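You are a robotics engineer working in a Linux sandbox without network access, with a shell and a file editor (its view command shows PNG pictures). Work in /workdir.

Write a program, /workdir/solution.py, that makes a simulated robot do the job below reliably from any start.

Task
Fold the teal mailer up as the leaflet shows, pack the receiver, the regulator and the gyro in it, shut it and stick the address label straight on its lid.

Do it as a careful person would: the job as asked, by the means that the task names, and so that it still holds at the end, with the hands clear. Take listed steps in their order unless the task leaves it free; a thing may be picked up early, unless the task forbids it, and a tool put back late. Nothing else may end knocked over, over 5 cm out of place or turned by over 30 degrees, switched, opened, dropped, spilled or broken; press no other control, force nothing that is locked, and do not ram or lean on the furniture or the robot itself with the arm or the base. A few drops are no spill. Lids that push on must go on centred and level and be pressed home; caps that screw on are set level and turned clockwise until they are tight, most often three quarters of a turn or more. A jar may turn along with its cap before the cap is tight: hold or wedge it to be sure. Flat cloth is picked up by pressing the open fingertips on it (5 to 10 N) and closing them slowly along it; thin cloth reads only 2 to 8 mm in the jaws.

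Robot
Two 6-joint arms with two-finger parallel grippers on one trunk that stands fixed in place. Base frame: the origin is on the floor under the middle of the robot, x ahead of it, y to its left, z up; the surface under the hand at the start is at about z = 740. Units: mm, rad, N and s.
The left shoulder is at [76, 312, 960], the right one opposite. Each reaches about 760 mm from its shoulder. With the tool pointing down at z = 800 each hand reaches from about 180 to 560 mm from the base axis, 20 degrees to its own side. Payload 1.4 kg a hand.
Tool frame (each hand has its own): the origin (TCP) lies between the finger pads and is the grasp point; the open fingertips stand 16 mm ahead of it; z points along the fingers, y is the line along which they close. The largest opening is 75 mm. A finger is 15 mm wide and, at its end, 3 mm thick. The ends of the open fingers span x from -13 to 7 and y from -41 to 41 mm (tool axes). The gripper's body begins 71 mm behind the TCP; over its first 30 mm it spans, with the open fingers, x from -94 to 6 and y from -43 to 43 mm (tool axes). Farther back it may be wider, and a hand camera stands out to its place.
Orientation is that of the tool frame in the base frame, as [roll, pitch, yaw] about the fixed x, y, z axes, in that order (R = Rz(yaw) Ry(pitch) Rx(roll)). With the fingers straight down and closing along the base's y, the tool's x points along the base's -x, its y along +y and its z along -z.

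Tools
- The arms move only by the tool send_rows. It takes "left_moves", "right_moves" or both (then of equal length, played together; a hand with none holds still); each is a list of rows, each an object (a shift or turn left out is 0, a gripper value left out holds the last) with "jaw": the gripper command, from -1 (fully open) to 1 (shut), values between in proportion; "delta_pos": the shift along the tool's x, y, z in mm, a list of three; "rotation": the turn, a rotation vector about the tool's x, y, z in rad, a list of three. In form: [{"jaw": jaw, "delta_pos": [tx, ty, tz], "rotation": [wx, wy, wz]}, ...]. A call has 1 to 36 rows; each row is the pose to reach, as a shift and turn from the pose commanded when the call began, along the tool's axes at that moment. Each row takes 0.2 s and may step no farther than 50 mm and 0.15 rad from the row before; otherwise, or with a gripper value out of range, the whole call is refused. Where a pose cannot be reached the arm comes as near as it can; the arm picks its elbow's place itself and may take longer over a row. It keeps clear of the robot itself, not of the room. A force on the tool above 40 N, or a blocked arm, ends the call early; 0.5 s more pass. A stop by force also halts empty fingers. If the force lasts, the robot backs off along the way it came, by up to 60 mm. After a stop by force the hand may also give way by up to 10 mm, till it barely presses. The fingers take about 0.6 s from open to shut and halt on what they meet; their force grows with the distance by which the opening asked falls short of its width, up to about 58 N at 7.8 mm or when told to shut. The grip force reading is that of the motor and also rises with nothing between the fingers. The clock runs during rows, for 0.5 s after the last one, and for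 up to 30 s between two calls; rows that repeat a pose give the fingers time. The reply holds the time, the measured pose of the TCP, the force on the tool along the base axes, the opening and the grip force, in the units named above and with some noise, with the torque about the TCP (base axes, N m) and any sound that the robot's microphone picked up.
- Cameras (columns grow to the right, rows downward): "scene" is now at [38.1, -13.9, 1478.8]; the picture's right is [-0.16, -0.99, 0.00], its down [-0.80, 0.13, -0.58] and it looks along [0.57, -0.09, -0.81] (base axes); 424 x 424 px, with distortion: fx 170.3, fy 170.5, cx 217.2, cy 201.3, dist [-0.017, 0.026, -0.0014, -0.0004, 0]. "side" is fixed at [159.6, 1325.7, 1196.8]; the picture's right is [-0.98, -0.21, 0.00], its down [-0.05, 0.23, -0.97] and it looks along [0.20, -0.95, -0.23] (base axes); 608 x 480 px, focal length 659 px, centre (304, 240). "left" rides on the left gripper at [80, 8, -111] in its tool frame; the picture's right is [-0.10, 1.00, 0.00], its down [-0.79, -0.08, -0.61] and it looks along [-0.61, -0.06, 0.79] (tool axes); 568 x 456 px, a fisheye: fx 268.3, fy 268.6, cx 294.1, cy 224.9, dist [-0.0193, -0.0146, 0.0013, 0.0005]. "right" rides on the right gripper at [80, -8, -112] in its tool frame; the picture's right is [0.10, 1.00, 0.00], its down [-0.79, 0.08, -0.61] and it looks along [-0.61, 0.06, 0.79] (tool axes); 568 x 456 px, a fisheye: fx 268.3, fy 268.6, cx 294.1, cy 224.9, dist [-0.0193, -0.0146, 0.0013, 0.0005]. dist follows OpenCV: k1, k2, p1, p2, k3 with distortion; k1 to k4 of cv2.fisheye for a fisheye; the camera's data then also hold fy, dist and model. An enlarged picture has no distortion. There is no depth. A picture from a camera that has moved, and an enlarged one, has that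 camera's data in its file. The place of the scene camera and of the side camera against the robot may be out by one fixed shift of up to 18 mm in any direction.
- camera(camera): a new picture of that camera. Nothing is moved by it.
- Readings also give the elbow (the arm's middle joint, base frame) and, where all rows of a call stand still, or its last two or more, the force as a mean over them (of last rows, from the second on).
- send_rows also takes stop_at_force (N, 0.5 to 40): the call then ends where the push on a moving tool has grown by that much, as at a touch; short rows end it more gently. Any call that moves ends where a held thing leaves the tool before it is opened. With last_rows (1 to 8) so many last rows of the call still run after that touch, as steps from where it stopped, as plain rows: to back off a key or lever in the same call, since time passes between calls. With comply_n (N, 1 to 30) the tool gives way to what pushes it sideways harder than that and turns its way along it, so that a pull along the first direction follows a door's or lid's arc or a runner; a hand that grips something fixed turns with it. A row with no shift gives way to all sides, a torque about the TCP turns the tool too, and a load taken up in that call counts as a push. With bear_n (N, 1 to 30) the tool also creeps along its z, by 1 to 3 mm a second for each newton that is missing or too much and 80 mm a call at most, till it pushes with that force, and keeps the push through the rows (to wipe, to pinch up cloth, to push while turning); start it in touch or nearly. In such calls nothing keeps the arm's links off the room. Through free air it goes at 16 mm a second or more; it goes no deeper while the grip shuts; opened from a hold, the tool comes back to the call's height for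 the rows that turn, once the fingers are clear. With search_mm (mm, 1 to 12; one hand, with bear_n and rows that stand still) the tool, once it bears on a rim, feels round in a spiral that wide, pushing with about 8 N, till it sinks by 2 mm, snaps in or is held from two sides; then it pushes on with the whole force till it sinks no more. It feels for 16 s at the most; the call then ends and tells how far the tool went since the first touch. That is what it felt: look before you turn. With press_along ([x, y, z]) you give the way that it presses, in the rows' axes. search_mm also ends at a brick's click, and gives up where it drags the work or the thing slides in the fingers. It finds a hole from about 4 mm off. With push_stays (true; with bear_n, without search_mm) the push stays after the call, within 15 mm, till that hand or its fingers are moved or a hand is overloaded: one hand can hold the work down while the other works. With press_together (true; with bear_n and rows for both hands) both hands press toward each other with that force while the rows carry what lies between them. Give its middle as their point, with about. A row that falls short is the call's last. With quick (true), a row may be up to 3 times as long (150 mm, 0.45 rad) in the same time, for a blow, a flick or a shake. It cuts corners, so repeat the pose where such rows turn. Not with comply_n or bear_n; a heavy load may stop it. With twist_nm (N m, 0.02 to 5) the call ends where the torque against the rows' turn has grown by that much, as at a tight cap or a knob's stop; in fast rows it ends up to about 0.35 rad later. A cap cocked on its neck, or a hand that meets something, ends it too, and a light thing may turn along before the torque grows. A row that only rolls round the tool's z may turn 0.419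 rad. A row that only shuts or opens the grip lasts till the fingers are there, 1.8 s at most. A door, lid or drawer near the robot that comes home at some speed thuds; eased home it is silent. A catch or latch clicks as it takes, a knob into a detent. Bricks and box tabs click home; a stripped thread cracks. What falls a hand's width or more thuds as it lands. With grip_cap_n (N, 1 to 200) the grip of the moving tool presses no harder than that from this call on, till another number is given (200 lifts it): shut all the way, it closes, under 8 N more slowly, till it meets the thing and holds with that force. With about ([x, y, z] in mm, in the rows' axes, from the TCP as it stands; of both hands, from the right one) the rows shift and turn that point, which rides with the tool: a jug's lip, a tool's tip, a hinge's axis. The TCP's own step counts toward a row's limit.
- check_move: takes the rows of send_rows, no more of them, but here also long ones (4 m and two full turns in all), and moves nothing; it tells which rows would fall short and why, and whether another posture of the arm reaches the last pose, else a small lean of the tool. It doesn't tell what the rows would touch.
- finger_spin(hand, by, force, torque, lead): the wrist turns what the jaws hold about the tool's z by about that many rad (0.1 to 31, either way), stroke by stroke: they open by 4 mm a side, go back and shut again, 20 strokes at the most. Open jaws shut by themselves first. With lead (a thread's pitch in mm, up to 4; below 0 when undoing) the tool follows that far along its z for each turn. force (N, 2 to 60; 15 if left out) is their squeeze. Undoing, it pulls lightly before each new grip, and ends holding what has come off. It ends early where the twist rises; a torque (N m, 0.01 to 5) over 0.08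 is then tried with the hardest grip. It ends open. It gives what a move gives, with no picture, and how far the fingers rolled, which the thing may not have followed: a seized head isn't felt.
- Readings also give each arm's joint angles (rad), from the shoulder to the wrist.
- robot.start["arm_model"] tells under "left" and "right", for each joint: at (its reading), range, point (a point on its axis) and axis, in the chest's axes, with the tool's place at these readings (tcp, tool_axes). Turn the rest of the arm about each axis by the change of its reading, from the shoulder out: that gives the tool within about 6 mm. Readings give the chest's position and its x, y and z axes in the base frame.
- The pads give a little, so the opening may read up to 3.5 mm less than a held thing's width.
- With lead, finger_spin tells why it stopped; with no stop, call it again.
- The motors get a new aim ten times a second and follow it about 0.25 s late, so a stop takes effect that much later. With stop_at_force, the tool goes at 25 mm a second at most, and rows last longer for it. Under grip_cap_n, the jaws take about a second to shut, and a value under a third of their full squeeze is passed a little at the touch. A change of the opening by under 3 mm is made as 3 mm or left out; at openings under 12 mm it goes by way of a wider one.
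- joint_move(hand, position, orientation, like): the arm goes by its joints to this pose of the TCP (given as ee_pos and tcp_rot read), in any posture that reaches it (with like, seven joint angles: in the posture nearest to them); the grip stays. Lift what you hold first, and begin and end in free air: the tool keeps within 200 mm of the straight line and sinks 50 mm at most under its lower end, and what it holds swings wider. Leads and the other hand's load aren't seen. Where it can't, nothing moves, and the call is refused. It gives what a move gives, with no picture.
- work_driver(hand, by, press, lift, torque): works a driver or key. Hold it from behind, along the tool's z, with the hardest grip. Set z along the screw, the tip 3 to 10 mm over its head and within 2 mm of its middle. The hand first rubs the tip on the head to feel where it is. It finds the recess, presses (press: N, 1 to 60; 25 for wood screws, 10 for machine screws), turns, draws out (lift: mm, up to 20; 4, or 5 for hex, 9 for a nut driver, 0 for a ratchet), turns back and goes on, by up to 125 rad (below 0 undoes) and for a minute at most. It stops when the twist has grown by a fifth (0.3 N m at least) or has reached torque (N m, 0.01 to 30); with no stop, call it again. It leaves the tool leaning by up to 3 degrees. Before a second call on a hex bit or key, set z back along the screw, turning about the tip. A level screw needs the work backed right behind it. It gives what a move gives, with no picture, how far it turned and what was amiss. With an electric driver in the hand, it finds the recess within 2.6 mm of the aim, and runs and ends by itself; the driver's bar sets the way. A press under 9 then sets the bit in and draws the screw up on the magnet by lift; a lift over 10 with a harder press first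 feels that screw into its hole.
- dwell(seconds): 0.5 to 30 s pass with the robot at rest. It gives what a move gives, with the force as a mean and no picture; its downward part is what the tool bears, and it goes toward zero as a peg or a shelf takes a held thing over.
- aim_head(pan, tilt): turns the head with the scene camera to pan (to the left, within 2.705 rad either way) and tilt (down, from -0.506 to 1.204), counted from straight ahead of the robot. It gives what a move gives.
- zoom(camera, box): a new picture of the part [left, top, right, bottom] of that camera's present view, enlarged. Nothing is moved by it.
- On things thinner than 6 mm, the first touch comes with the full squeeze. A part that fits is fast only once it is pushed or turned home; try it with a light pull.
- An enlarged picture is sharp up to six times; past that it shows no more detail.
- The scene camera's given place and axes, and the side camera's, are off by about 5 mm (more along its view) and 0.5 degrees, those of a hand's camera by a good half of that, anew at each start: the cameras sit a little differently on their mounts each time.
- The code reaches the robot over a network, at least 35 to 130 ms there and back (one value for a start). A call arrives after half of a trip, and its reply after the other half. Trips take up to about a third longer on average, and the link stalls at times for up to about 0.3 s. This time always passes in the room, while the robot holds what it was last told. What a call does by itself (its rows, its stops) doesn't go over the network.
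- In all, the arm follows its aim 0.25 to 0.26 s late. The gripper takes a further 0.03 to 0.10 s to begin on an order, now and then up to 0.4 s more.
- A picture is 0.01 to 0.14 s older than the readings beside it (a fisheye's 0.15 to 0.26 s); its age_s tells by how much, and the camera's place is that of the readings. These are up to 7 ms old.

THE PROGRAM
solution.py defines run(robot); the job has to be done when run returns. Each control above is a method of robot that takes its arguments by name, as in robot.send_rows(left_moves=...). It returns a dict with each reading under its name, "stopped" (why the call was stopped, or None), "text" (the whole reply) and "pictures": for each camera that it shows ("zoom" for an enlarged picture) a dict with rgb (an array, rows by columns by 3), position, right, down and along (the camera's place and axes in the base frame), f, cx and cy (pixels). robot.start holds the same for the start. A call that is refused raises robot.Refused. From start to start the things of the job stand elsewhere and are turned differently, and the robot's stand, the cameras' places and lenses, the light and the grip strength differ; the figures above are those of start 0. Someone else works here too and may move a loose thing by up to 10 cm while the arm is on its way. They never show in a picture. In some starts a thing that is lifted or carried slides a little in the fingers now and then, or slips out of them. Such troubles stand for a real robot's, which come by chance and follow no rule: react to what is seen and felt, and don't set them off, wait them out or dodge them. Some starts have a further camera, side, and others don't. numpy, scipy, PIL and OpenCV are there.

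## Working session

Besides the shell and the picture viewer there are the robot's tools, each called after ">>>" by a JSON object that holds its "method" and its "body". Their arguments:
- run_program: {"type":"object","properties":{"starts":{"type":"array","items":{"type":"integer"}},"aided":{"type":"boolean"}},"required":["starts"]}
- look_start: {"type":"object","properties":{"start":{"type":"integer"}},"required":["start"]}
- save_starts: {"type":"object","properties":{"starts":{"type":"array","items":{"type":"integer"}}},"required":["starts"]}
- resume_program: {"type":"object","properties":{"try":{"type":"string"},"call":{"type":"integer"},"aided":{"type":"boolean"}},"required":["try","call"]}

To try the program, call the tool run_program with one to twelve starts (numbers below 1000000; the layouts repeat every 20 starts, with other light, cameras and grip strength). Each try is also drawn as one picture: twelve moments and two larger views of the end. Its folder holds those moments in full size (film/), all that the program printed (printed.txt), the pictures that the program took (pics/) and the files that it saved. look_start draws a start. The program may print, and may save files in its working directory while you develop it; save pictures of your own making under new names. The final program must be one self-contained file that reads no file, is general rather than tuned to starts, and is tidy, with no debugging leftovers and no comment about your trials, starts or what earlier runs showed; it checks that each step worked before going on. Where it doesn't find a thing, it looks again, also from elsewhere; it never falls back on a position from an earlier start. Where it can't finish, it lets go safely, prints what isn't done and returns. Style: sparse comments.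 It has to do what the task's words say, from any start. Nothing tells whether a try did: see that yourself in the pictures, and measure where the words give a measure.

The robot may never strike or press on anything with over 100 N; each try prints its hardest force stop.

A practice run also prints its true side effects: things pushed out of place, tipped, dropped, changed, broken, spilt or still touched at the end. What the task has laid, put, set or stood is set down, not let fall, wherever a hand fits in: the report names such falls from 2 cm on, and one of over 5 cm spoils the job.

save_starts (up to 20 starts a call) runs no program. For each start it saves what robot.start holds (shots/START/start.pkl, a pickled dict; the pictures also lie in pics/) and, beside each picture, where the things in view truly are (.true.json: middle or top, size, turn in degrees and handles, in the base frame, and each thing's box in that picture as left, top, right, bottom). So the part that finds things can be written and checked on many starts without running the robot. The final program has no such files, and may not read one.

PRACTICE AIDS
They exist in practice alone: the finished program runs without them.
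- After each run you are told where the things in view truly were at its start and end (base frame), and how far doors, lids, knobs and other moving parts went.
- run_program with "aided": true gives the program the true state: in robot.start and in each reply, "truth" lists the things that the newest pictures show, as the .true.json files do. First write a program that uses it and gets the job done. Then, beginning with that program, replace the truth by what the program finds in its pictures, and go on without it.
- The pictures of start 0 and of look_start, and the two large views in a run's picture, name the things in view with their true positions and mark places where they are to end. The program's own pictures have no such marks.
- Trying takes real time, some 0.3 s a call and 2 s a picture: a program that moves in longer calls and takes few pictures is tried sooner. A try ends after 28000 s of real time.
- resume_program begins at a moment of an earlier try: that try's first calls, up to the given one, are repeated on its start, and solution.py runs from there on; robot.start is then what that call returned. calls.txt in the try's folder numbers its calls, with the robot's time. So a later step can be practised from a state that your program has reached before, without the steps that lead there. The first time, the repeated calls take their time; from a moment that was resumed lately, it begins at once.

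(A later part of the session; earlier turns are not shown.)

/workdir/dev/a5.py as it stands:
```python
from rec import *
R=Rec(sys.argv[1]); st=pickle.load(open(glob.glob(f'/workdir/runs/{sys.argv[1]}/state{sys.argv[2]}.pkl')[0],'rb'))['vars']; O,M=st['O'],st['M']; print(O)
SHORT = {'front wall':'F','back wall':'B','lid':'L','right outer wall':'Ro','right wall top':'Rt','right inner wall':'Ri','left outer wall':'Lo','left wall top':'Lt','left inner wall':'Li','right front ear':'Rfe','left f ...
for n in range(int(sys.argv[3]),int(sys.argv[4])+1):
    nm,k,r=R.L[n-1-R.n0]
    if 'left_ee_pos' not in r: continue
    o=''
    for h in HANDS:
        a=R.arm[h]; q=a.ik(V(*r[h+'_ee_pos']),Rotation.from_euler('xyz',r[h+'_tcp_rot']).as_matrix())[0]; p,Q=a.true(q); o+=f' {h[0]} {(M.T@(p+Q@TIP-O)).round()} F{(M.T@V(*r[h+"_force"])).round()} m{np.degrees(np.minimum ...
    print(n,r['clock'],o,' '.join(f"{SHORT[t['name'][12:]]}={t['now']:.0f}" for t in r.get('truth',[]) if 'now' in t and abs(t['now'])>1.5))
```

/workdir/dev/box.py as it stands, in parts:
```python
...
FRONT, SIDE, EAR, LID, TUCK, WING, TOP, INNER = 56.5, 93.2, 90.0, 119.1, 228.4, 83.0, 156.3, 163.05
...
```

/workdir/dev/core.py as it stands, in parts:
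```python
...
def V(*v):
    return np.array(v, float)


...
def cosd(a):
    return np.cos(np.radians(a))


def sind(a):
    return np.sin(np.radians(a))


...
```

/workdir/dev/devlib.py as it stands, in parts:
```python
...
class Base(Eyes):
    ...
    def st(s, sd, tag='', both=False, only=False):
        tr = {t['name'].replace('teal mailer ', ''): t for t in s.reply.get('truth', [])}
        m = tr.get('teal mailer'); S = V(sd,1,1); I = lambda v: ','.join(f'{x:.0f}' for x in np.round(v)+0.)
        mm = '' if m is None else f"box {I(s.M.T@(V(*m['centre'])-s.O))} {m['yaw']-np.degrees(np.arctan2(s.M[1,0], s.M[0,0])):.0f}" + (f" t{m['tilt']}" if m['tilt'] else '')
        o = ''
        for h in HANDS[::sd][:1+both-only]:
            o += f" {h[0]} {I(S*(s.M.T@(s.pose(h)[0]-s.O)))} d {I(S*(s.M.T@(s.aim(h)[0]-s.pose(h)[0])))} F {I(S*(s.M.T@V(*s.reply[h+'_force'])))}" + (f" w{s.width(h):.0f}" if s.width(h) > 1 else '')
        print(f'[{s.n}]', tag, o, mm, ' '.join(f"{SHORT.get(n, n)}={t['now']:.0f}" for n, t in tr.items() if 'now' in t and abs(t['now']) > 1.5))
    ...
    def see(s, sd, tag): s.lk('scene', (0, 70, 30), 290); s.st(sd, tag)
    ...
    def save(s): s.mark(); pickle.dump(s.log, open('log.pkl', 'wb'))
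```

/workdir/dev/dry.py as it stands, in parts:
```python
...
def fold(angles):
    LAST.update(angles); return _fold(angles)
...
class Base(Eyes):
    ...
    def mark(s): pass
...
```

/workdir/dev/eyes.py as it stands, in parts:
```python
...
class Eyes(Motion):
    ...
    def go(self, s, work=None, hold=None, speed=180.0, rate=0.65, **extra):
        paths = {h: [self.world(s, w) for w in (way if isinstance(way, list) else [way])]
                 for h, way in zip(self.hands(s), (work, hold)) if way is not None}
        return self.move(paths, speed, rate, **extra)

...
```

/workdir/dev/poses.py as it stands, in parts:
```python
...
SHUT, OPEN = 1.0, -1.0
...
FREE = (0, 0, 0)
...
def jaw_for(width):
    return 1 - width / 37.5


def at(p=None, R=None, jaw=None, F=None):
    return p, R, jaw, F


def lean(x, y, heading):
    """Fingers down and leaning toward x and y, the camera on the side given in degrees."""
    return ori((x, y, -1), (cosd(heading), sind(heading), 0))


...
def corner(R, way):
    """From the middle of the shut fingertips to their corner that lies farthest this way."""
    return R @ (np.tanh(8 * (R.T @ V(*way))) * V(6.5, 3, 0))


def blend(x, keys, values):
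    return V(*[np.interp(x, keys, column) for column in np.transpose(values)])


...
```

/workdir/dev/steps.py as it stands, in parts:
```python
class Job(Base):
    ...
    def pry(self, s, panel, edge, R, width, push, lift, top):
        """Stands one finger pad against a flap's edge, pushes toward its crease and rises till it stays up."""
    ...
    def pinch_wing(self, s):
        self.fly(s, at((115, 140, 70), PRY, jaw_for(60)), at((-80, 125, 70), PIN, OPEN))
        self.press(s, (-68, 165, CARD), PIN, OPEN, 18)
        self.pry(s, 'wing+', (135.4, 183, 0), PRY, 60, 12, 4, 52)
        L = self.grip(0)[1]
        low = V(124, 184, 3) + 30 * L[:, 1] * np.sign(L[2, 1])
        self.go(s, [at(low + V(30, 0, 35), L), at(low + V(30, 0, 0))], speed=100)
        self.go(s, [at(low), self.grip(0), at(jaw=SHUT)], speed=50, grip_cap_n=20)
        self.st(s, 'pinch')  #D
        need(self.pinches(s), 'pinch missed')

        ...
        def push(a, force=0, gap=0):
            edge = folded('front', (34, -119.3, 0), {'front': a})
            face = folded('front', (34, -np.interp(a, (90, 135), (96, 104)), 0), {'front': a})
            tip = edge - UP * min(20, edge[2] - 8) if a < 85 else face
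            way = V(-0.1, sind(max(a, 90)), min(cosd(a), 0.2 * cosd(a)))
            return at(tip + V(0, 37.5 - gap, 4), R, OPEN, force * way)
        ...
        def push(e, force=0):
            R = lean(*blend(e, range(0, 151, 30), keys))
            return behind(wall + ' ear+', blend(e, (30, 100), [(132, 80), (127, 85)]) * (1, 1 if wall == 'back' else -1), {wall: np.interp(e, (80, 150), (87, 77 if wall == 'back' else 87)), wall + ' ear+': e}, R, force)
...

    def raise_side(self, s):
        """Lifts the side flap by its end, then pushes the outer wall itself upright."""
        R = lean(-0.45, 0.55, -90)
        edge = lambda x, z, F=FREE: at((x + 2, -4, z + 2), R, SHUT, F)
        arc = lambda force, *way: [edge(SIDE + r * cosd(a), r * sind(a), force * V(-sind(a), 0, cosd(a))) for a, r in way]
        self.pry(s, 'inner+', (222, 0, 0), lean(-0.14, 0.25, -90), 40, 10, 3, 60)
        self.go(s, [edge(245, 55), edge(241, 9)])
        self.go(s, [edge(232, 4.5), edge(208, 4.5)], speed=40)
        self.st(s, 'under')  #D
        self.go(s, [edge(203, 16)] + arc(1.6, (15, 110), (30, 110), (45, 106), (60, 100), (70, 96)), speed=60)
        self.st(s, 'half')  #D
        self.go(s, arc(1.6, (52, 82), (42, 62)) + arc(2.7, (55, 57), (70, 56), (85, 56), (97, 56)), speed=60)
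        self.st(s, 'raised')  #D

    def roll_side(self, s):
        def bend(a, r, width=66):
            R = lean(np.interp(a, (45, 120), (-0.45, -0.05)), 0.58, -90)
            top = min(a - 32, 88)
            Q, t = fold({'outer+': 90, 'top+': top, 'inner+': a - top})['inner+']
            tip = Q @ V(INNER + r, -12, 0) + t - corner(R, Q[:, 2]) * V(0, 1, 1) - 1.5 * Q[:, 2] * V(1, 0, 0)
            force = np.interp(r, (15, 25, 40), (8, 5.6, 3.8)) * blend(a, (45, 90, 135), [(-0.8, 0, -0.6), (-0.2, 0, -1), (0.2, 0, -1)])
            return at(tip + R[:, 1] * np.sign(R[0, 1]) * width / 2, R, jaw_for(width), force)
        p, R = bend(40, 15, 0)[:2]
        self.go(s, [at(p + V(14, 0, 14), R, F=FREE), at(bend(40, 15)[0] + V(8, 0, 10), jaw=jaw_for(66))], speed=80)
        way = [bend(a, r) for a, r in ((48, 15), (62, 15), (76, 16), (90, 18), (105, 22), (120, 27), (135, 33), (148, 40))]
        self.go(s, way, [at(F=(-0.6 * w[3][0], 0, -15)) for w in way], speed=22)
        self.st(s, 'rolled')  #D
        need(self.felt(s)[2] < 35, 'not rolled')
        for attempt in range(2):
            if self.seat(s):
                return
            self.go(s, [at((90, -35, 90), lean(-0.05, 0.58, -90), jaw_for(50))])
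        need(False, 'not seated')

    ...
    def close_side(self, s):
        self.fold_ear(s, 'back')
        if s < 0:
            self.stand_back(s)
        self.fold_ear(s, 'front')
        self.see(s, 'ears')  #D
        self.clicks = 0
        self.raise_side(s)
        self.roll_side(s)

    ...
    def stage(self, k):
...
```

```bash
cd /workdir; for s in 7 12 14; do echo "=== $s"; W=150 ./sh 83 $s 3 | head -22; done; echo == 9;  W=150 ./sh 83 9 4 | head -18
```

```text
=== 7
[92] holds  l 169,-40,171 d 0,-1,-1 F 1,0,0 w75 r -59,-57,35 d 3,-1,3 F 1,0,16 w2 box 8,2,2 -1 F=86 Rbe=-12 B=82
[94] shifted  l 162,-50,171 d 0,-1,-1 F 0,1,-1 w75 r -61,-59,35 d 5,1,3 F -2,-1,18 w2 box 12,0,1 -2 F=87 Rbe=-12 B=81
  locate False [ 1.4 -3.8] -0.3 {'back': 83} 242 0.82
[95] located  l 165,-52,171 d 0,-1,-1 F 0,1,-1 w75 box 8,-1,1 -2 F=87 Rbe=-12 B=81
[98] back  l 58,54,37 d 0,-10,-3 F -1,0,1 box 8,-1,2 -2 Lbe=158 F=87 B=66
[99] free  l 157,15,83 d 0,0,1 F 0,0,-1 box 8,-1,2 -2 F=87 Lbe=91
[101] stood  l 56,57,181 d 2,6,2 F -1,4,0 box 8,-1,2 -2 F=87 Rbe=-12 B=92
[102] free  l 200,2,171 d 0,-2,-1 F 1,2,0 box 8,-1,2 -2 F=87 Rbe=-12 B=87
[105] front  l 59,-39,28 d 2,8,3 F 2,0,1 box 8,-1,2 -2 Lfe=167 F=87 Lbe=91 B=87
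[106] free  l 156,-33,85 d 1,-2,-1 F -2,0,-1 box 8,-1,2 -2 F=87 Lfe=97 Lbe=91
[107] ears  l 156,-33,85 d 1,-2,-1 F -2,0,-1 box 8,-1,2 -2 F=87 Lfe=97 Lbe=91
[110] pried  l 163,0,53 d 11,0,2 F 5,0,2 w40 box 8,0,1 -3 Li=55 F=87 Lt=13 Lo=2 Lfe=97 Lbe=91
[111] free  l 204,1,60 d 1,-1,-1 F -1,0,-2 w40 box 8,0,2 -3 Li=25 F=87 Lt=2 Lfe=97 Lbe=91
[113] under  l 218,-2,3 d -8,-2,3 F 3,-2,1 box 8,0,1 -3 Li=26 F=87 Rbe=-12 B=86 Lfe=97
[114] half  l 124,0,98 d 4,-4,-6 F 2,-2,1 box 8,0,1 -3 Li=52 Lt=13 F=87 Lo=48 Lfe=97 Lbe=91
[115] raised  l 94,5,64 d -5,-9,-7 F 7,-2,7 box 8,0,1 -3 Lt=3 Li=26 Lo=91 Lfe=98 Lbe=95 F=87
[117] rolled  l 99,-13,26 d -4,6,8 F -1,0,4 w66 box 8,0,1 -3 Lfe=90 Lo=90 Li=139 Lt=12 Lbe=90 F=87
[120] shut  l 92,-8,20 d -2,-2,0 F -2,-1,1 w8 box 6,-1,2 -2 t1 Lfe=90 Lo=90 Li=123 Lt=56 Lbe=90 F=88 B=86
[122] slid  l 91,-12,15 d -1,2,-2 F 0,-1,17 w9 box 6,-1,1 -2 Lfe=90 Lo=90 Li=119 Lt=61 Lbe=90 F=88 B=86
[124] let go  l 85,-8,78 d 1,0,0 F 0,0,0 box 6,-1,2 -2 Li=77 Lfe=89 Lt=33 F=87 Lo=51 Lbe=89
[125] pressed  l 84,-14,62 d 2,8,4 F -1,-1,23 box 6,-1,1 -2 Li=87 Lfe=89 Lt=33 F=87 Lo=51 Lbe=92
[130] shut  l 93,-12,18 d -3,2,2 F 0,-2,1 w2 box 6,0,2 -2 Lfe=90 Li=126 Lo=25 Lbe=90 Lt=47 F=87 B=87
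=== 12
[97] holds  l 167,-40,171 d 3,-1,-1 F 1,1,0 w75 r -59,-60,36 d 3,1,2 F 1,-1,18 w2 box -6,-8,2 1 F=87 Rbe=-10 B=82
[99] shifted  l 128,-51,171 d 3,-1,-1 F -1,0,0 w75 r -60,-59,36 d 4,0,2 F -2,0,17 w2 box -1,-6,2 1 F=86 Rbe=-10 B=80
  locate False [ 2.4 -2.6] 0.1 {'back': 81} 267 0.96
[100] located  l 131,-53,171 d 3,-1,-1 F -1,0,0 w75 box -4,-8,2 1 F=86 Rbe=-10 B=80
[103] back  l 61,52,38 d -3,-7,-5 F 1,-2,2 box -4,-8,1 -0 Lbe=145 F=86 B=62
[104] free  l 156,16,82 d 1,-2,3 F 0,-1,-1 box -4,-8,1 -0 F=86 Lbe=83
[106] stood  l 56,60,180 d 2,3,4 F 0,3,0 box -5,-8,2 -0 F=86 Rbe=-10 B=92
[107] free  l 200,3,171 d 0,-3,-1 F 1,2,0 box -5,-8,2 -0 F=86 Rbe=-10 B=86
[110] front  l 62,-41,26 d -1,10,5 F 1,0,1 box -5,-8,2 -0 Lfe=170 F=86 Lbe=83 B=85
[111] free  l 158,-35,83 d -1,0,1 F -1,0,-2 box -5,-8,2 -0 F=86 Lfe=98 Lbe=83
[112] ears  l 158,-35,83 d -1,0,1 F -1,0,-2 box -5,-8,2 -0 F=86 Lfe=98 Lbe=83
[115] pried  l 172,1,56 d 2,-1,0 F 7,-1,5 w40 box -4,-8,1 -0 Li=50 F=86 Lt=11 Lbe=83 Lfe=98
[116] free  l 205,0,59 d 0,0,0 F 0,-1,-1 w40 box -4,-8,2 -0 Li=22 F=86 Lbe=83 Lfe=98
[118] under  l 222,-6,0 d -12,2,6 F 5,0,2 box -4,-8,1 -0 Li=20 F=86 Rbe=-10 B=85 Lfe=98
[119] half  l 125,0,97 d 3,-4,-5 F 2,-2,2 box -4,-7,1 -0 Li=49 Lt=13 F=86 Lo=49 Lfe=98 Lbe=83
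[120] raised  l 93,3,64 d -4,-7,-7 F 9,-4,9 box -4,-7,1 -0 Li=23 Lo=92 Lfe=116 Lbe=102 F=86
[122] rolled  l 99,-11,27 d -3,4,7 F -1,0,2 w66 box -4,-7,1 -0 Lfe=91 Lo=88 Li=108 Lt=44 Lbe=89 F=86
[125] shut  l 90,-5,21 d 0,-5,-1 F -3,1,1 w8 box -4,-7,2 -0 Li=123 Lo=90 Lfe=90 Lt=57 Lbe=90 F=86 B=83
[127] slid  l 91,-7,11 d -1,-3,2 F 0,0,12 w9 box -4,-7,1 -0 Lo=90 Lfe=90 Li=119 Lt=61 Lbe=90 F=86 B=83
[129] let go  l 85,-8,79 d 1,0,-1 F 3,-2,0 box -5,-8,1 -0 Li=73 Lfe=90 Lt=35 F=86 Lo=50 Lbe=83
[130] pressed  l 71,-9,61 d 15,3,5 F -2,0,20 box -5,-8,1 -0 Li=82 Lfe=90 Lt=36 Lo=65 F=86 Lbe=124
[135] shut  l 91,-9,18 d -1,-1,2 F -2,0,1 w2 box -5,-7,2 -0 t1 Lfe=89 Li=119 Lo=15 Lbe=87 F=87 Lt=50 B=85
=== 14
[91] holds  l 169,-39,171 d 0,-1,-1 F 0,0,-1 w75 r -56,-61,35 d 0,3,3 F 1,0,15 w2 box 3,1,2 1 F=87 Rbe=-11 B=83
[93] shifted  l 145,-59,172 d 0,-1,-2 F 0,0,0 w75 r -59,-59,35 d 3,1,3 F -2,0,16 w2 box 6,5,2 0 F=86 Rbe=-11 B=82
  locate False [ 3.9 -3.3] 0.3 {'back': 83} 270 0.89
[94] located  l 149,-62,172 d 0,-1,-2 F 0,0,0 w75 box 3,1,2 -0 F=86 Rbe=-11 B=82
[97] back  l 59,53,37 d -1,-8,-4 F 2,-1,1 box 3,1,1 -0 Lbe=152 F=86 B=63
[98] free  l 156,14,83 d 1,1,1 F 0,2,-1 box 3,1,1 -0 F=86 Lbe=88
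[100] stood  l 54,54,179 d 4,9,5 F -1,4,-1 box 3,1,2 -0 F=86 L=2 Rbe=-10 B=92
[101] free  l 198,-1,170 d 2,1,0 F -1,1,0 box 3,1,2 -0 F=86 Rbe=-10 B=86
[104] front  l 60,-41,27 d 2,10,4 F 2,-1,0 box 3,1,2 -0 Lfe=166 F=86 Lbe=88 B=86
[105] free  l 156,-33,85 d 1,-2,-1 F -1,1,0 box 3,1,2 -0 F=86 Lfe=96 Lbe=88
[106] ears  l 156,-33,85 d 1,-2,-1 F -1,1,0 box 3,1,2 -0 F=86 Lfe=96 Lbe=88
[109] pried  l 168,-2,56 d 6,2,0 F 5,-1,7 w40 box 4,2,1 -1 Li=52 F=86 Lt=10 Lfe=96 Lbe=88
[110] free  l 205,0,60 d 0,0,-1 F 0,0,-1 w40 box 4,2,1 -1 Li=23 F=86 Lfe=96 Lbe=88
[112] under  l 217,-2,5 d -7,-2,2 F 3,-1,1 box 4,2,1 -1 Li=22 F=86 Rbe=-10 B=86 Lfe=96
[113] half  l 120,-1,97 d 8,-3,-5 F 2,-1,0 box 4,2,1 -1 Li=53 Lt=13 F=86 Lo=48 Lfe=96 Lbe=88
[114] raised  l 92,2,64 d -4,-6,-7 F 7,-3,4 box 4,2,1 -1 Li=25 Lo=91 Lfe=97 Lbe=95 F=86
[116] rolled  l 97,-11,29 d -1,4,5 F 0,1,4 w66 box 4,2,1 -1 Lfe=91 Lo=90 Li=138 Lt=10 Lbe=90 F=86
[119] shut  l 91,-9,24 d -1,-1,-4 F 0,-1,2 w8 box 2,1,2 -0 Li=123 Lfe=90 Lo=90 Lt=56 Lbe=90 F=86 B=84
[121] slid  l 91,-11,17 d -1,1,-4 F 0,-1,17 w9 box 2,1,1 -0 Li=119 Lo=90 Lfe=90 Lt=61 Lbe=90 F=86 B=84
[123] let go  l 84,-7,79 d 2,-1,-1 F 2,-2,0 box 2,1,2 -0 Li=77 Lt=33 Lfe=89 F=86 Lo=52 Lbe=88
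[124] pressed  l 82,-11,62 d 4,5,4 F -1,-1,21 box 2,1,1 -0 Li=85 Lfe=89 Lt=34 F=86 Lo=52 Lbe=95
[129] shut  l 90,-9,21 d 0,-1,-1 F -2,-1,1 w2 box 3,1,2 -1 Lfe=90 Li=123 Lo=21 Lbe=90 Lt=47 F=86 B=85
== 9
[138] holds  r 230,-41,167 d 0,1,3 F 0,-1,0 l -57,-60,35 d 1,2,3 F 1,-2,17 w2 box -4,-5,2 1 t1 Lfe=90 Li=86 Lt=93 F=87 Lo=90 Lbe=90 B=88
[140] shifted  r 318,-39,168 d -1,1,2 F 0,0,-1 l -58,-63,35 d 2,5,3 F 0,-1,18 w2 box -6,-9,2 1 Lfe=90 Li=86 Lt=93 F=88 Lo=90 Lbe=90 B=88
  locate False [-3.4  2.4] 0.2 {} 261 0.98
[141] located  r 320,-37,168 d -1,1,2 F 0,0,-1 box -4,-6,2 1 Lfe=90 Li=86 Lt=93 F=88 Lo=90 Lbe=90 B=88
[144] back  r 59,48,34 d -1,-4,-1 F 0,-1,2 box -4,-6,2 1 Rbe=169 Lfe=90 Li=86 Lt=93 F=88 Lo=90 B=88 Lbe=90
[145] free  r 157,13,83 d 0,2,1 F 0,2,0 box -4,-6,2 1 Lfe=90 Li=86 Lt=93 F=88 Lo=90 Lbe=90
[148] front  r 62,-41,28 d -1,10,3 F 3,0,1 box -4,-5,2 1 Rfe=172 Lfe=90 Li=86 Lt=93 F=88 Lo=90 Rbe=98 Lbe=90
[149] free  r 157,-34,85 d 0,-1,-1 F -2,1,-1 box -4,-5,2 1 Lfe=90 Li=86 Lt=93 F=88 Lo=90 Lbe=90 Rfe=100
[150] ears  r 157,-34,85 d 0,-1,-1 F -2,1,-1 box -4,-5,2 1 Lfe=90 Li=86 Lt=93 F=88 Lo=90 Lbe=90 Rfe=100
[153] pried  r 162,-1,52 d 12,1,4 F 5,0,2 w40 box -5,-5,2 2 Ri=50 Lfe=90 Rt=13 Li=86 Lt=93 F=88 Lo=90 Ro=4 Rfe=100 Lbe=90
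[154] free  r 206,-1,59 d -1,1,0 F -1,1,-1 w40 box -5,-5,2 2 Lfe=90 Ri=23 Li=86 Lt=93 F=88 Lo=90 Rt=2 Lbe=90
[156] under  r 219,-4,3 d -9,0,4 F 4,-2,2 box -5,-5,2 2 Ri=23 Lfe=90 Li=86 Lt=93 F=88 Lo=90 Lbe=90 B=88
[157] half  r 124,-2,97 d 4,-2,-5 F 3,-2,0 box -5,-5,2 2 Ri=52 Lfe=90 Rt=14 Li=86 Lt=93 F=88 Lo=90 Ro=46 Rfe=100
[158] raised  r 92,2,64 d -4,-6,-6 F 7,-2,4 box -5,-5,2 2 Rt=3 Ri=25 Lfe=90 Ro=91 Rfe=100 Rbe=99 Li=86 Lt=93 F=88 Lo=90
[160] rolled  r 98,-12,25 d -3,5,8 F -2,2,2 w66 box -5,-5,2 2 Rfe=90 Ro=90 Ri=138 Rt=13 Lfe=90 Rbe=90 Li=86 Lt=93 F=88 Lo=90
[163] shut  r 90,-7,23 d 0,-3,-3 F -2,-1,0 w8 box -4,-5,2 1 t1 Rfe=90 Ri=124 Ro=90 Rt=55 Lfe=90 Rbe=90 Li=87 Lt=93 F=88 Lo=90
[165] slid  r 90,-10,16 d 0,0,-3 F 1,-1,16 w9 box -4,-5,1 1 Rfe=90 Ri=119 Ro=90 Rt=60 Lfe=90 Rbe=90 Li=87 Lt=93 F=88 Lo=90
[167] let go  r 86,-7,78 d 0,-1,0 F -1,1,0 box -3,-5,3 1 t1 Ri=75 Lfe=90 Rt=33 Li=87 Rfe=89 Lt=93 F=89 Lo=90 Ro=52 Rbe=89
```

```bash
cd /workdir; for s in 0 4 9 15 17; do echo "=== $s"; W=150 ./sh 83 $s 3 4 | grep 'pried\|raised\|rolled' | sed 's/box.*\(w[0-9]* \)\?[-0-9,]* -\?[0-9] //' | python3 -c "
import sys,re
for l in sys.stdin:
    h=l.split()[2]; S=h.upper(); print(' '.join(l.split()[:8]), ' '.join(re.findall(S+r'[oti]=\S+',l)))"; done; for s in 0 1 4 7 9 12 14 16; do echo "=== 82 $s"; W=150 ./sh 82 $s 3 4 | grep 'pried\|raised\|rolled' | python3 -c "
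import sys,re
for l in sys.stdin:
    h=l.split()[2]; S=h.upper(); print(' '.join(l.split()[:8]), ' '.join(re.findall(S+r'[oti]=\S+',l)))"; done;  cd dev; python3 a5.py 083_start7 '*' 114 118
```

```text
=== 0
[109] pried l 176,-2,53 d -2,2,3 F 7,0,5 Li=46 Lt=11
[114] raised l 94,2,63 d -5,-6,-6 F 8,-5,9 Lt=2 Li=20 Lo=91
[116] rolled l 95,-11,27 d 1,4,7 F -1,1,2 Lo=88 Lt=92 Li=54
[147] pried r 162,-2,54 d 12,2,2 F 4,1,0 Ri=46 Rt=16 Ro=5
[152] raised r 91,0,64 d -3,-4,-6 F 7,-3,6 Rt=6 Ri=21 Ro=91
[154] rolled r 95,-13,29 d 1,7,4 F -1,1,3 Ro=89 Rt=98 Ri=48
=== 4
[109] pried l 160,-3,50 d 14,3,6 F 4,0,1 Li=47 Lt=13 Lo=7
[114] raised l 93,1,65 d -4,-5,-7 F 6,-3,4 Lt=2 Li=21 Lo=91
[116] rolled l 97,-11,28 d -1,4,5 F -1,1,3 Lo=89 Lt=90 Li=60
[147] pried r 161,-2,52 d 13,2,4 F 4,-1,0 Ri=49 Rt=13 Ro=6
[152] raised r 92,-1,58 d -3,-3,0 F 5,-2,2 Rt=2 Ri=22 Ro=91
[154] rolled r 97,-13,27 d -2,6,6 F -1,0,2 Ro=89 Rt=98 Ri=53
=== 9
[115] pried l 175,-1,55 d -1,1,1 F 7,0,6 Li=44 Lt=11
[120] raised l 94,0,58 d -5,-4,0 F 7,-2,1 Li=19 Lo=91
[122] rolled l 95,-12,28 d 0,5,6 F -2,0,2 Lo=89 Lt=89 Li=59
[153] pried r 162,-1,52 d 12,1,4 F 5,0,2 Ri=50 Rt=13 Ro=4
[158] raised r 92,2,64 d -4,-6,-6 F 7,-2,4 Rt=3 Ri=25 Ro=91
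[160] rolled r 98,-12,25 d -3,5,8 F -2,2,2 Ro=90 Ri=138 Rt=13
=== 15
[109] pried l 171,-2,56 d 3,2,0 F 6,1,6 Li=51 Lt=10
[114] raised l 94,-2,56 d -6,-2,2 F 4,-1,1 Li=22 Lo=91
[116] rolled l 96,-14,26 d -1,8,7 F -1,1,3 Lo=90 Lt=85 Li=63
[147] pried r 161,-2,52 d 13,2,4 F 4,1,1 Ri=41 Rt=17 Ro=8
[152] raised r 91,2,65 d -2,-6,-8 F 7,-3,6 Rt=6 Ri=18 Ro=91
[154] rolled r 96,-13,27 d 0,7,6 F 0,0,3 Ro=89 Rt=98 Ri=51
=== 17
[115] pried l 160,0,52 d 14,0,4 F 4,1,1 Li=43 Lt=16 Lo=9
[120] raised l 93,2,58 d -5,-6,-1 F 4,1,1 Lt=4 Li=19 Lo=91
[122] rolled l 96,-9,28 d 0,2,5 F -2,0,2 Lo=88 Lt=89 Li=60
[153] pried r 161,-6,49 d 13,6,7 F 4,1,1 Ri=41 Rt=16 Ro=8
[158] raised r 93,-3,56 d -5,-1,1 F 5,-1,2 Rt=5 Ri=18 Ro=90
[160] rolled r 96,-13,27 d 0,6,6 F -1,1,3 Ro=89 Rt=98 Ri=49
=== 82 0
[114] pried l 165,-5,50 d -1,5,11 F 4,0,2 Li=15 Lt=25 Lo=3
[119] raised l 79,-6,84 d 6,2,2 F 1,-1,0 Lt=6
[121] rolled l 108,-21,18 d -13,15,16 F -1,1,1 Lt=6
=== 82 1
[111] pried l 154,-4,51 d 11,4,9 F 3,-2,1 Li=56 Lt=13 Lo=6
[116] raised l 81,0,88 d 4,-4,-3 F 2,-4,3 Li=75 Lt=15 Lo=64
[118] rolled l 72,-8,49 d 24,2,-16 F -1,-6,15 Li=92 Lt=14 Lo=93
<run_path>.Stuck: not rolled 
=== 82 4
[111] pried l 179,-2,49 d -14,2,11 F 8,0,5 Li=35 Lt=15
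[116] raised l 80,-2,90 d 4,-2,-5 F 4,-2,1 Li=25 Lt=10 Lo=90
[118] rolled l 98,-10,27 d -2,3,6 F -1,0,2 Lo=89 Lt=90 Li=61
[154] pried r 160,-4,54 d 4,4,7 F 7,-2,2 Ri=48 Rt=12 Ro=7
[159] raised r 77,-1,92 d 8,-3,-7 F 2,-2,0 Ri=34 Rt=7 Ro=90
[161] rolled r 97,-12,28 d -1,6,5 F 0,0,3 Ro=89 Rt=98 Ri=52
=== 82 7
[112] pried l 162,-6,49 d 3,6,11 F 2,-1,2 Li=57 Lt=12
[117] raised l 78,1,93 d 7,-5,-8 F 2,-1,2 Li=67 Lt=13 Lo=69
[119] rolled l 77,-9,51 d 19,3,-17 F 2,-6,14 Lt=13 Li=94 Lo=92
<run_path>.Stuck: not rolled 
=== 82 9
[119] pried l 169,0,56 d -4,0,4 F 6,0,6 Li=49 Lt=11
[124] raised l 79,-2,90 d 6,-2,-4 F 2,-1,2 Li=32 Lt=7 Lo=90
[126] rolled l 86,-3,38 d 10,-3,-4 F -1,-1,6 Lt=38 Lo=88 Li=95
=== 82 12
[117] pried l 163,-4,61 d 2,4,0 F 4,-1,7 Li=63 Lt=8
[122] raised l 80,-2,90 d 5,-2,-5 F 3,-3,1 Li=77 Lt=13 Lo=63
[124] rolled l 98,-14,59 d -2,7,-26 F 7,-10,26 Li=108 Lt=9 Lo=64
<run_path>.Stuck: not rolled 
=== 82 14
=== 82 16
[109] pried l 156,-4,48 d 8,4,13 F 2,-1,2 Li=54 Lt=15 Lo=2
[114] raised l 81,-1,90 d 4,-3,-5 F 3,-1,2 Li=73 Lt=17 Lo=60
[116] rolled l 79,-15,53 d 16,8,-19 F 2,-8,16 Li=101 Lt=14 Lo=77
<run_path>.Stuck: not rolled 
[386.8 -53.6 740. ]
114 252.9  r [ 53. -66.  35.] F[-0. -1. 20.] m38 l [-123.    9.   98.] F[-2. -2.  1.] m47 Li=52 Lt=13 F=87 Lo=48 Lfe=97 Lbe=91
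115 255.9  r [ 53. -66.  35.] F[ 0. -0. 19.] m38 l [-93.  11.  64.] F[-8. -2.  7.] m49 Lt=3 Li=26 Lo=91 Lfe=98 Lbe=95 F=87
116 257.5  r [ 53. -66.  35.] F[-0. -1. 20.] m38 l [-120.    5.   86.] F[-0. -0.  2.] m45 Li=32 Lt=5 F=87 Lo=83 Lfe=97 Lbe=91
117 261.4  r [ 53. -65.  35.] F[-0. -0. 15.] m38 l [-100.   -6.   26.] F[1. 0. 4.] m59 Lfe=90 Lo=90 Li=139 Lt=12 Lbe=90 F=87
118 262.4  r [ 52. -66.  35.] F[-1. -1. 15.] m38 l [-85.  -2.  22.] F[-1.  0.  2.] m59 Lfe=90 Lo=88 Li=130 Lt=9 Lbe=89 F=87 B=85
```

```bash
cd /workdir; grep -n "pry" dev/*.py | grep -v "^dev/steps.py\|steps_082" | cut -c1-260; grep -n "def pry" -A32 dev/steps_old.py | cut -c1-200; ls runs/083_start4/*.pkl; grep MARK runs/083_start{4,7,9,12,14}/out.txt | tr '\n' ' '
```

```text
dev/steps_old.py:85:    def pry(self, s, panel, edge, R, width, push, lift, top):
dev/steps_old.py:109:        self.pry(1, 'wing+', (135.4, 183, 0), R, 60, 12, 4, 52)
dev/steps_old.py:257:        self.pry(s, 'inner+', (222, 0, 0), lean(-0.14, 0.25, -90), 40, 10, 3, 70)
85:    def pry(self, s, panel, edge, R, width, push, lift, top):
86-        """Stands one finger pad against a flap's edge, pushes toward its crease and rises till it stays up."""
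87-        out = V(*PANELS[panel][2], 0)
88-        lead = -width / 2 * R[:, 1] * np.sign(R[:, 1] @ out) + UP * 5 * abs(R[2, 0])
89-        start = V(*edge) + lead + 9 * out
90-        self.go(s, [at(start + UP * 45, R, jaw_for(width)), at(start + UP * 11)])
91-        self.settle(self.hands(s)[0])
92-        self.go(s, [at(start - UP), at(F=-2 * UP), at(V(*edge) + lead - UP, F=-1.5 * out - 2 * UP)], speed=13)
93-        brace = lambda f: at(F=0.5 * f * out - 18 * UP)
94-        ramp = np.linspace(2, push, 5)
95-        way = [at(F=-f * out - 3 * UP) for f in ramp]
96-        for a in np.linspace(0, top, 8)[1:]:
97-            along, across = out * cosd(a) + UP * sind(a), UP * cosd(a) - out * sind(a)
98-            way.append(at(folded(panel, edge, {panel: a}) + lead, F=lift * min(a / 14, 1) * across - push * along))
99-        self.go(s, way, [brace(f) for f in ramp], speed=30)
100-        self.st(s, 'pried')  #D
101-        back = folded(panel, edge, {panel: top / 2}) + lead
102-        self.go(s, [at(back, F=FREE), at(back + 10 * out + 25 * UP)], brace(0), speed=80)
103-        self.st(s, 'free')  #D
104-
105-    def pinch_wing(self):
106-        R, H = ori((-0.09, 0.12, -1), (0, -1, 0)), ori((0.45, 0.35, -1), (-0.45, -0.35, 0))
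107-        self.fly(1, at((115, 183, 80), R, jaw_for(60)), at((-40, 160, 80), H, OPEN))
108-        self.press(1, (-40, 160, CARD), H, OPEN, 18)
109-        self.pry(1, 'wing+', (135.4, 183, 0), R, 60, 12, 4, 52)
110-        L = self.grip(0)[1]
111-        low = V(124, 184, 3) + 30 * L[:, 1] * np.sign(L[2, 1])
112-        self.go(1, [at(low + V(30, 0, 35), L), at(low + V(30, 0, 0))], speed=100)
113-        self.go(1, [at(low), self.grip(0), at(jaw=SHUT)], speed=50, grip_cap_n=20)
114-        self.st(1, 'pinch')  #D
115-
116-    def grip(self, back, front=0, across=0, along=0):
117-        """The pose of the hand that pinches the wing, with the base tipped up about the front crease."""
runs/083_start4/log.pkl
runs/083_start4/state129.pkl
runs/083_start4/state171.pkl
runs/083_start4/state227.pkl
runs/083_start4/state270.pkl
runs/083_start4/state287.pkl
runs/083_start4/state315.pkl
runs/083_start4/state39.pkl
runs/083_start4/state69.pkl
runs/083_start4/state88.pkl
runs/083_start4/out.txt:MARK 39 runs/083_start4/out.txt:MARK 69 runs/083_start4/out.txt:MARK 88 runs/083_start4/out.txt:MARK 129 runs/083_start4/out.txt:MARK 171 runs/083_start4/out.txt:MARK 227 runs/083_start4/out.txt:MARK 270 runs/083_start4/out.txt:MARK 287 runs/083_start4/out.txt:MARK 315 runs/083_start4/out.txt:MARK 315 runs/083_start7/out.txt:MARK 39 runs/083_start7/out.txt:MARK 69 runs/083_start7/out.txt:MARK 89 runs/083_start7/out.txt:MARK 137 runs/083_start9/out.txt:MARK 39 runs/083_start9/out.txt:MARK 75 runs/083_start9/out.txt:MARK 94 runs/083_start9/out.txt:MARK 135 runs/083_start9/out.txt:MARK 180 runs/083_start12/out.txt:MARK 39 runs/083_start12/out.txt:MARK 75 runs/083_start12/out.txt:MARK 94 runs/083_start12/out.txt:MARK 142 runs/083_start14/out.txt:MARK 39 runs/083_start14/out.txt:MARK 69 runs/083_start14/out.txt:MARK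 88 runs/083_start14/out.txt:MARK 136 
```

```bash
cd /workdir; python3 - <<'E'
p='dev/steps.py'; s=open(p).read()
def rep(a,b):
    global s
    assert s.count(a)==1,(s.count(a),a); s=s.replace(a,b)
rep("ramp = np.linspace(2, push, 5)","ramp = np.linspace(2, push[0], 5)")
rep("""        for a in np.linspace(0, top, 8)[1:]:
            along""","""        for a, f in np.linspace((0, push[0]), (top, push[1]), 8)[1:]:
            along""")
rep("* across - push * along))","* across - f * along))")
rep("PRY, 60, 12, 4, 52)","PRY, 60, (12, 12), 4, 52)")
a=s.index('    def raise_side'); b=s.index("        self.st(s, 'rolled')")
s=s[:a]+'''    def raise_side(self, s):
        """Lifts the whole side flap, sparing its two outer creases, and pushes it upright."""
        R = lean(-0.45, 0.55, -90)
        edge = lambda x, z, F=FREE: at((x + 2, -4, z + 2), R, SHUT, F)
        self.pry(s, 'outer+', (222, 0, 0), lean(-0.14, 0.25, -90), 40, (6, 0.8), 1.5, 55)
        self.go(s, [edge(250, 85), edge(245, 14)])
        self.st(s, 'outside')  #D
        self.go(s, [edge(205, 14)] + [edge(SIDE + r * cosd(a), r * sind(a), 1.6 * V(-sind(a), 0, cosd(a)))
                                      for a, r in zip((15, 30, 45, 60, 74, 86, 97), (110, 108, 104, 100, 96, 92, 90))], speed=70)
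        self.st(s, 'raised')  #D

    def roll_side(self, s):
        def bend(a, r, force, width=66):
            R = lean(np.interp(a, (45, 120), (-0.45, -0.05)), 0.58, -90)
            top = min(max(a - 13, 0.55 * a), 95)
            Q, t = fold({'outer+': 90, 'top+': top, 'inner+': a - top})['inner+']
            tip = Q @ V(INNER + r, -12, 0) + t - corner(R, Q[:, 2]) * V(0, 1, 1) - 1.5 * Q[:, 2] * V(1, 0, 0)
            force = force * blend(a, (20, 45, 90, 135), [(-1, 0, -0.25), (-0.8, 0, -0.6), (-0.2, 0, -1), (0.2, 0, -1)])
            return at(tip + R[:, 1] * np.sign(R[0, 1]) * width / 2, R, jaw_for(width), force)
        self.go(s, bend(5, 22, 1.5), speed=80)
        self.st(s, 'open')  #D
        way = [bend(*w) for w in ((18, 22, 4.5), (32, 22, 7), (48, 22, 6), (66, 22, 5.5), (84, 23, 5.5), (102, 26, 6), (118, 29, 7), (135, 34, 5), (148, 40, 3.8))]
        for k in range(0, 9, 3):  #D
            self.go(s, way[k:k+3], [at(F=(-0.6 * w[3][0], 0, -15)) for w in way[k:k+3]], speed=26)
            self.st(s, 'rolling')  #D
'''+s[b:]
rep("""        self.see(s, 'ears')  #D
""","""        self.see(s, 'ears'); self.mark()  #D
""")
open(p,'w').write(s)
E
cat > dev/x.py <<'E'
def run(robot):
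    import sys
    b = Job(robot)
    try:
        todo(b)
    except Exception as e:
        import traceback; traceback.print_exc(file=sys.stdout)
    b.save()
E
cat dev/x.py > dev/x1.py; cat >> dev/x1.py <<'E'
def todo(b):
    b.stage(3); b.mark()
E
./mk dev/x1.py 83 89 7
```

```text
(no output)
```

>>> {"method": "resume_program", "body": {"try": "083_start7", "call": 89, "aided": true}}

```text
start 7: the program ran to its end; ended at 289 s after 42 calls; force stops 0; side effects: none; picture: runs/084_start7/film.png
truly, at the start (base frame, mm): teal mailer middle [263.0, -44.0, 741.0], turned -102.0 degrees; receiver middle [308.0, 342.0, 752.0], turned -145.0 degrees; teal mailer inside top [267.0, -45.0, 743.0], turned -102.0 degrees; regulator middle [262.0, 402.0, 753.0], turned -138.0 degrees; gyro middle [353.0, 283.0, 752.0], turned -136.0 degrees; address label middle [251.0, -363.0, 815.0], turned -91.0 degrees; label feeder middle [299.0, -363.0, 777.0], turned -91.0 degrees; spares tray middle [308.0, 342.0, 746.0], turned -142.0 degrees; teal mailer left inner wall middle [305.0, 146.0, 741.0], turned to 0.0 degrees (shut 90.0, open 0.0); teal mailer left wall top middle [298.0, 112.0, 741.0], turned to 0.0 degrees (shut 90.0, open 0.0); teal mailer right inner wall middle [221.0, -233.0, 741.0], turned to 0.0 degrees (shut 90.0, open 0.0); teal mailer left outer wall middle [290.0, 78.0, 741.0], turned to -0.0 degrees (shut 90.0, open 0.0); teal mailer right wall top middle [229.0, -200.0, 741.0], turned to 0.0 degrees (shut 90.0, open 0.0); teal mailer left front ear middle [203.0, 87.0, 741.0], turned to -0.0 degrees (shut 90.0, open 0.0); teal mailer right back ear middle [323.0, -175.0, 741.0], turned to 0.0 degrees (shut 90.0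, open 0.0); teal mailer left back ear middle [373.0, 50.0, 741.0], turned to 0.0 degrees (shut 90.0, open 0.0)
truly, at the end (base frame, mm): teal mailer middle [385.0, -60.0, 741.0], turned -92.0 degrees; receiver middle [308.0, 342.0, 752.0], turned -145.0 degrees; teal mailer inside top [389.0, -60.0, 743.0], turned -92.0 degrees; regulator middle [262.0, 402.0, 753.0], turned -138.0 degrees; gyro middle [353.0, 283.0, 752.0], turned -136.0 degrees; address label middle [251.0, -363.0, 815.0], turned -91.0 degrees; label feeder middle [299.0, -363.0, 777.0], turned -91.0 degrees; teal mailer left lid wing middle [448.0, 43.0, 860.0], turned to 1.0 degrees (shut 90.0, open 0.0); teal mailer right lid wing middle [440.0, -168.0, 860.0], turned to 0.0 degrees (shut 90.0, open 0.0); teal mailer right inner wall middle [377.0, -254.0, 742.0], turned to -0.0 degrees (shut 90.0, open 0.0); teal mailer left wall top middle [389.0, 30.0, 804.0], turned to 93.8 degrees (shut 90.0, open 0.0); teal mailer right front ear middle [322.0, -173.0, 772.0], turned to -0.9 degrees (shut 90.0, open 0.0); teal mailer right wall top middle [379.0, -220.0, 742.0], turned to 0.1 degrees (shut 90.0, open 0.0); teal mailer left front ear middle [356.0, 31.0, 773.0], turned to 89.5 degrees (shut 90.0, open 0.0); teal mailer left outer wall middle [389.0, 33.0, 773.0], turned to 89.6 degrees (shut 90.0, open 0.0); teal mailer left inner wall middle [389.0, 26.0, 773.0], turned to 85.6 degrees (shut 90.0, open 0.0)
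truly, parts that move: teal mailer left inner wall turns from 90 (shut) to 0 (open) degrees: 0 at the start, -0.3 to 111.2 on the way, 85.6 at the end; teal mailer left wall top turns from 90 (shut) to 0 (open) degrees: 0 at the start, -0.6 to 97.8 on the way, 93.8 at the end; teal mailer right inner wall turns from 90 (shut) to 0 (open) degrees: 0 at the start, 0 to 0 on the way, -0 at the end; teal mailer left outer wall turns from 90 (shut) to 0 (open) degrees: -0 at the start, -0.1 to 90.6 on the way, 89.6 at the end; teal mailer right wall top turns from 90 (shut) to 0 (open) degrees: 0 at the start, 0 to 0.2 on the way, 0.1 at the end; teal mailer left front ear turns from 90 (shut) to 0 (open) degrees: -0 at the start, -5.8 to 169.2 on the way, 89.5 at the end; teal mailer right back ear turns from 90 (shut) to 0 (open) degrees: 0 at the start, -29.8 to 0.1 on the way, -12.2 at the end; teal mailer left back ear turns from 90 (shut) to 0 (open) degrees: 0 at the start, -12.6 to 155.8 on the way, 89.5 at the end
[92] holds  l 169,-40,171 d 0,-1,-1 F 0,0,-1 w75 r -60,-59,35 d 4,1,3 F 1,-2,18 w2 box 8,-1,2 -1 F=87 Rbe=-12 B=83
[94] shifted  l 162,-50,171 d 0,-1,-1 F 0,0,-1 w75 r -61,-59,35 d 5,1,3 F -3,-2,18 w2 box 11,0,1 -2 F=87 Rbe=-12 B=82
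  locate False [ 1.1 -3.2] -0.4 {'back': 84} 244 0.83
[95] located  l 164,-52,171 d 0,-1,-1 F 0,0,-1 w75 box 8,-1,1 -2 F=87 Rbe=-12 B=82
[98] back  l 58,53,36 d 0,-9,-3 F 1,-2,2 box 8,-1,2 -2 Lbe=156 F=87 B=66
[99] free  l 157,14,82 d 0,1,2 F 0,-1,-1 box 8,-1,2 -2 F=87 Lbe=90
[101] stood  l 56,57,181 d 2,6,3 F 1,1,-1 box 8,-1,2 -2 F=87 L=2 Rbe=-12 B=92
[102] free  l 200,2,171 d 0,-2,-1 F 0,1,0 box 8,-1,2 -2 F=87 Rbe=-12 B=87
[105] front  l 59,-40,28 d 2,9,3 F 2,1,1 box 8,-1,2 -2 Lfe=169 F=87 Lbe=90 B=87
[106] free  l 156,-33,86 d 1,-2,-2 F -1,0,0 box 8,-1,2 -2 F=87 Lfe=98 Lbe=90
[107] ears  l 156,-33,86 d 1,-2,-2 F -1,0,0 box 8,-1,2 -2 F=87 Lfe=98 Lbe=90
MARK 107
[110] pried  l 142,2,112 d 7,-2,-2 F 1,-1,-1 w40 box 8,-1,2 -2 F=87 Lbe=90 Lfe=98 Lo=13
[111] free  l 198,0,90 d 1,0,-1 F 0,1,-2 w40 box 8,-1,2 -2 F=87 Lo=13 Rbe=-12 B=87
[112] outside  l 247,-3,15 d 0,-1,1 F 0,1,2 box 8,-1,2 -2 F=87 Lo=13 Rbe=-12 B=87
[113] raised  l 83,-1,93 d 1,-3,-2 F 3,-2,1 box 9,1,1 -3 Li=10 Lt=15 F=87 Lo=90 Lfe=98 Lbe=90
[114] open  l 118,-3,87 d 6,-4,-6 F -1,2,1 w66 box 9,1,2 -3 Li=7 Lt=13 F=87 Lo=90 Lfe=98 Lbe=90
[115] rolling  l 95,-6,76 d 10,0,-2 F 2,0,4 w66 box 9,1,1 -3 Lt=38 Li=14 Lo=91 Lfe=98 F=87 Lbe=94
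[116] rolling  l 92,-7,54 d 2,1,6 F 2,-1,3 w66 box 9,1,1 -3 Lt=92 Lo=89 Lfe=98 Li=15 Lbe=90 F=87
[117] rolling  l 97,-9,28 d -1,2,5 F -1,1,2 w66 box 9,1,1 -3 Lfe=90 Lo=89 Lt=98 Li=50 Lbe=89 F=87
[117] rolled  l 97,-9,28 d -1,2,5 F -1,1,2 w66 box 9,1,1 -3 Lfe=90 Lo=89 Lt=98 Li=50 Lbe=89 F=87
[120] shut  l 84,-5,23 d 6,-5,-3 F 5,-2,6 w20 box 9,1,1 -3 Lfe=89 Li=76 Lo=89 Lt=89 Lbe=89 F=87 B=86
[121] shut  l 90,-5,24 d 0,-5,-4 F 0,0,3 w9 box 8,2,2 -3 Li=111 Lfe=90 Lo=90 Lt=69 Lbe=90 F=86 B=86
[123]  ! heard: click, click
[123] slid  l 90,-8,17 d 0,-2,-4 F 0,0,18 w10 box 8,2,1 -3 Li=99 Lo=90 Lfe=90 Lt=81 Lbe=90 F=86 B=86
[125] let go  l 86,-9,76 d 0,1,2 F 2,-3,1 box 8,2,2 -2 Lt=82 Lfe=90 Li=98 Lo=90 F=87 Lbe=90
[126] pressed  l 86,-14,60 d 0,8,6 F 0,-1,22 box 8,1,1 -2 Lt=95 Lfe=90 Li=86 Lo=90 F=87 Lbe=90
  locate False [0.8 1.3] 0.1 {} 280 0.9
[131] located  r 232,-41,168 d 0,0,2 F 0,-1,0 box 8,-1,1 -2 Lt=94 Lfe=90 Lo=90 Li=86
MARK 131
MARK 131
```

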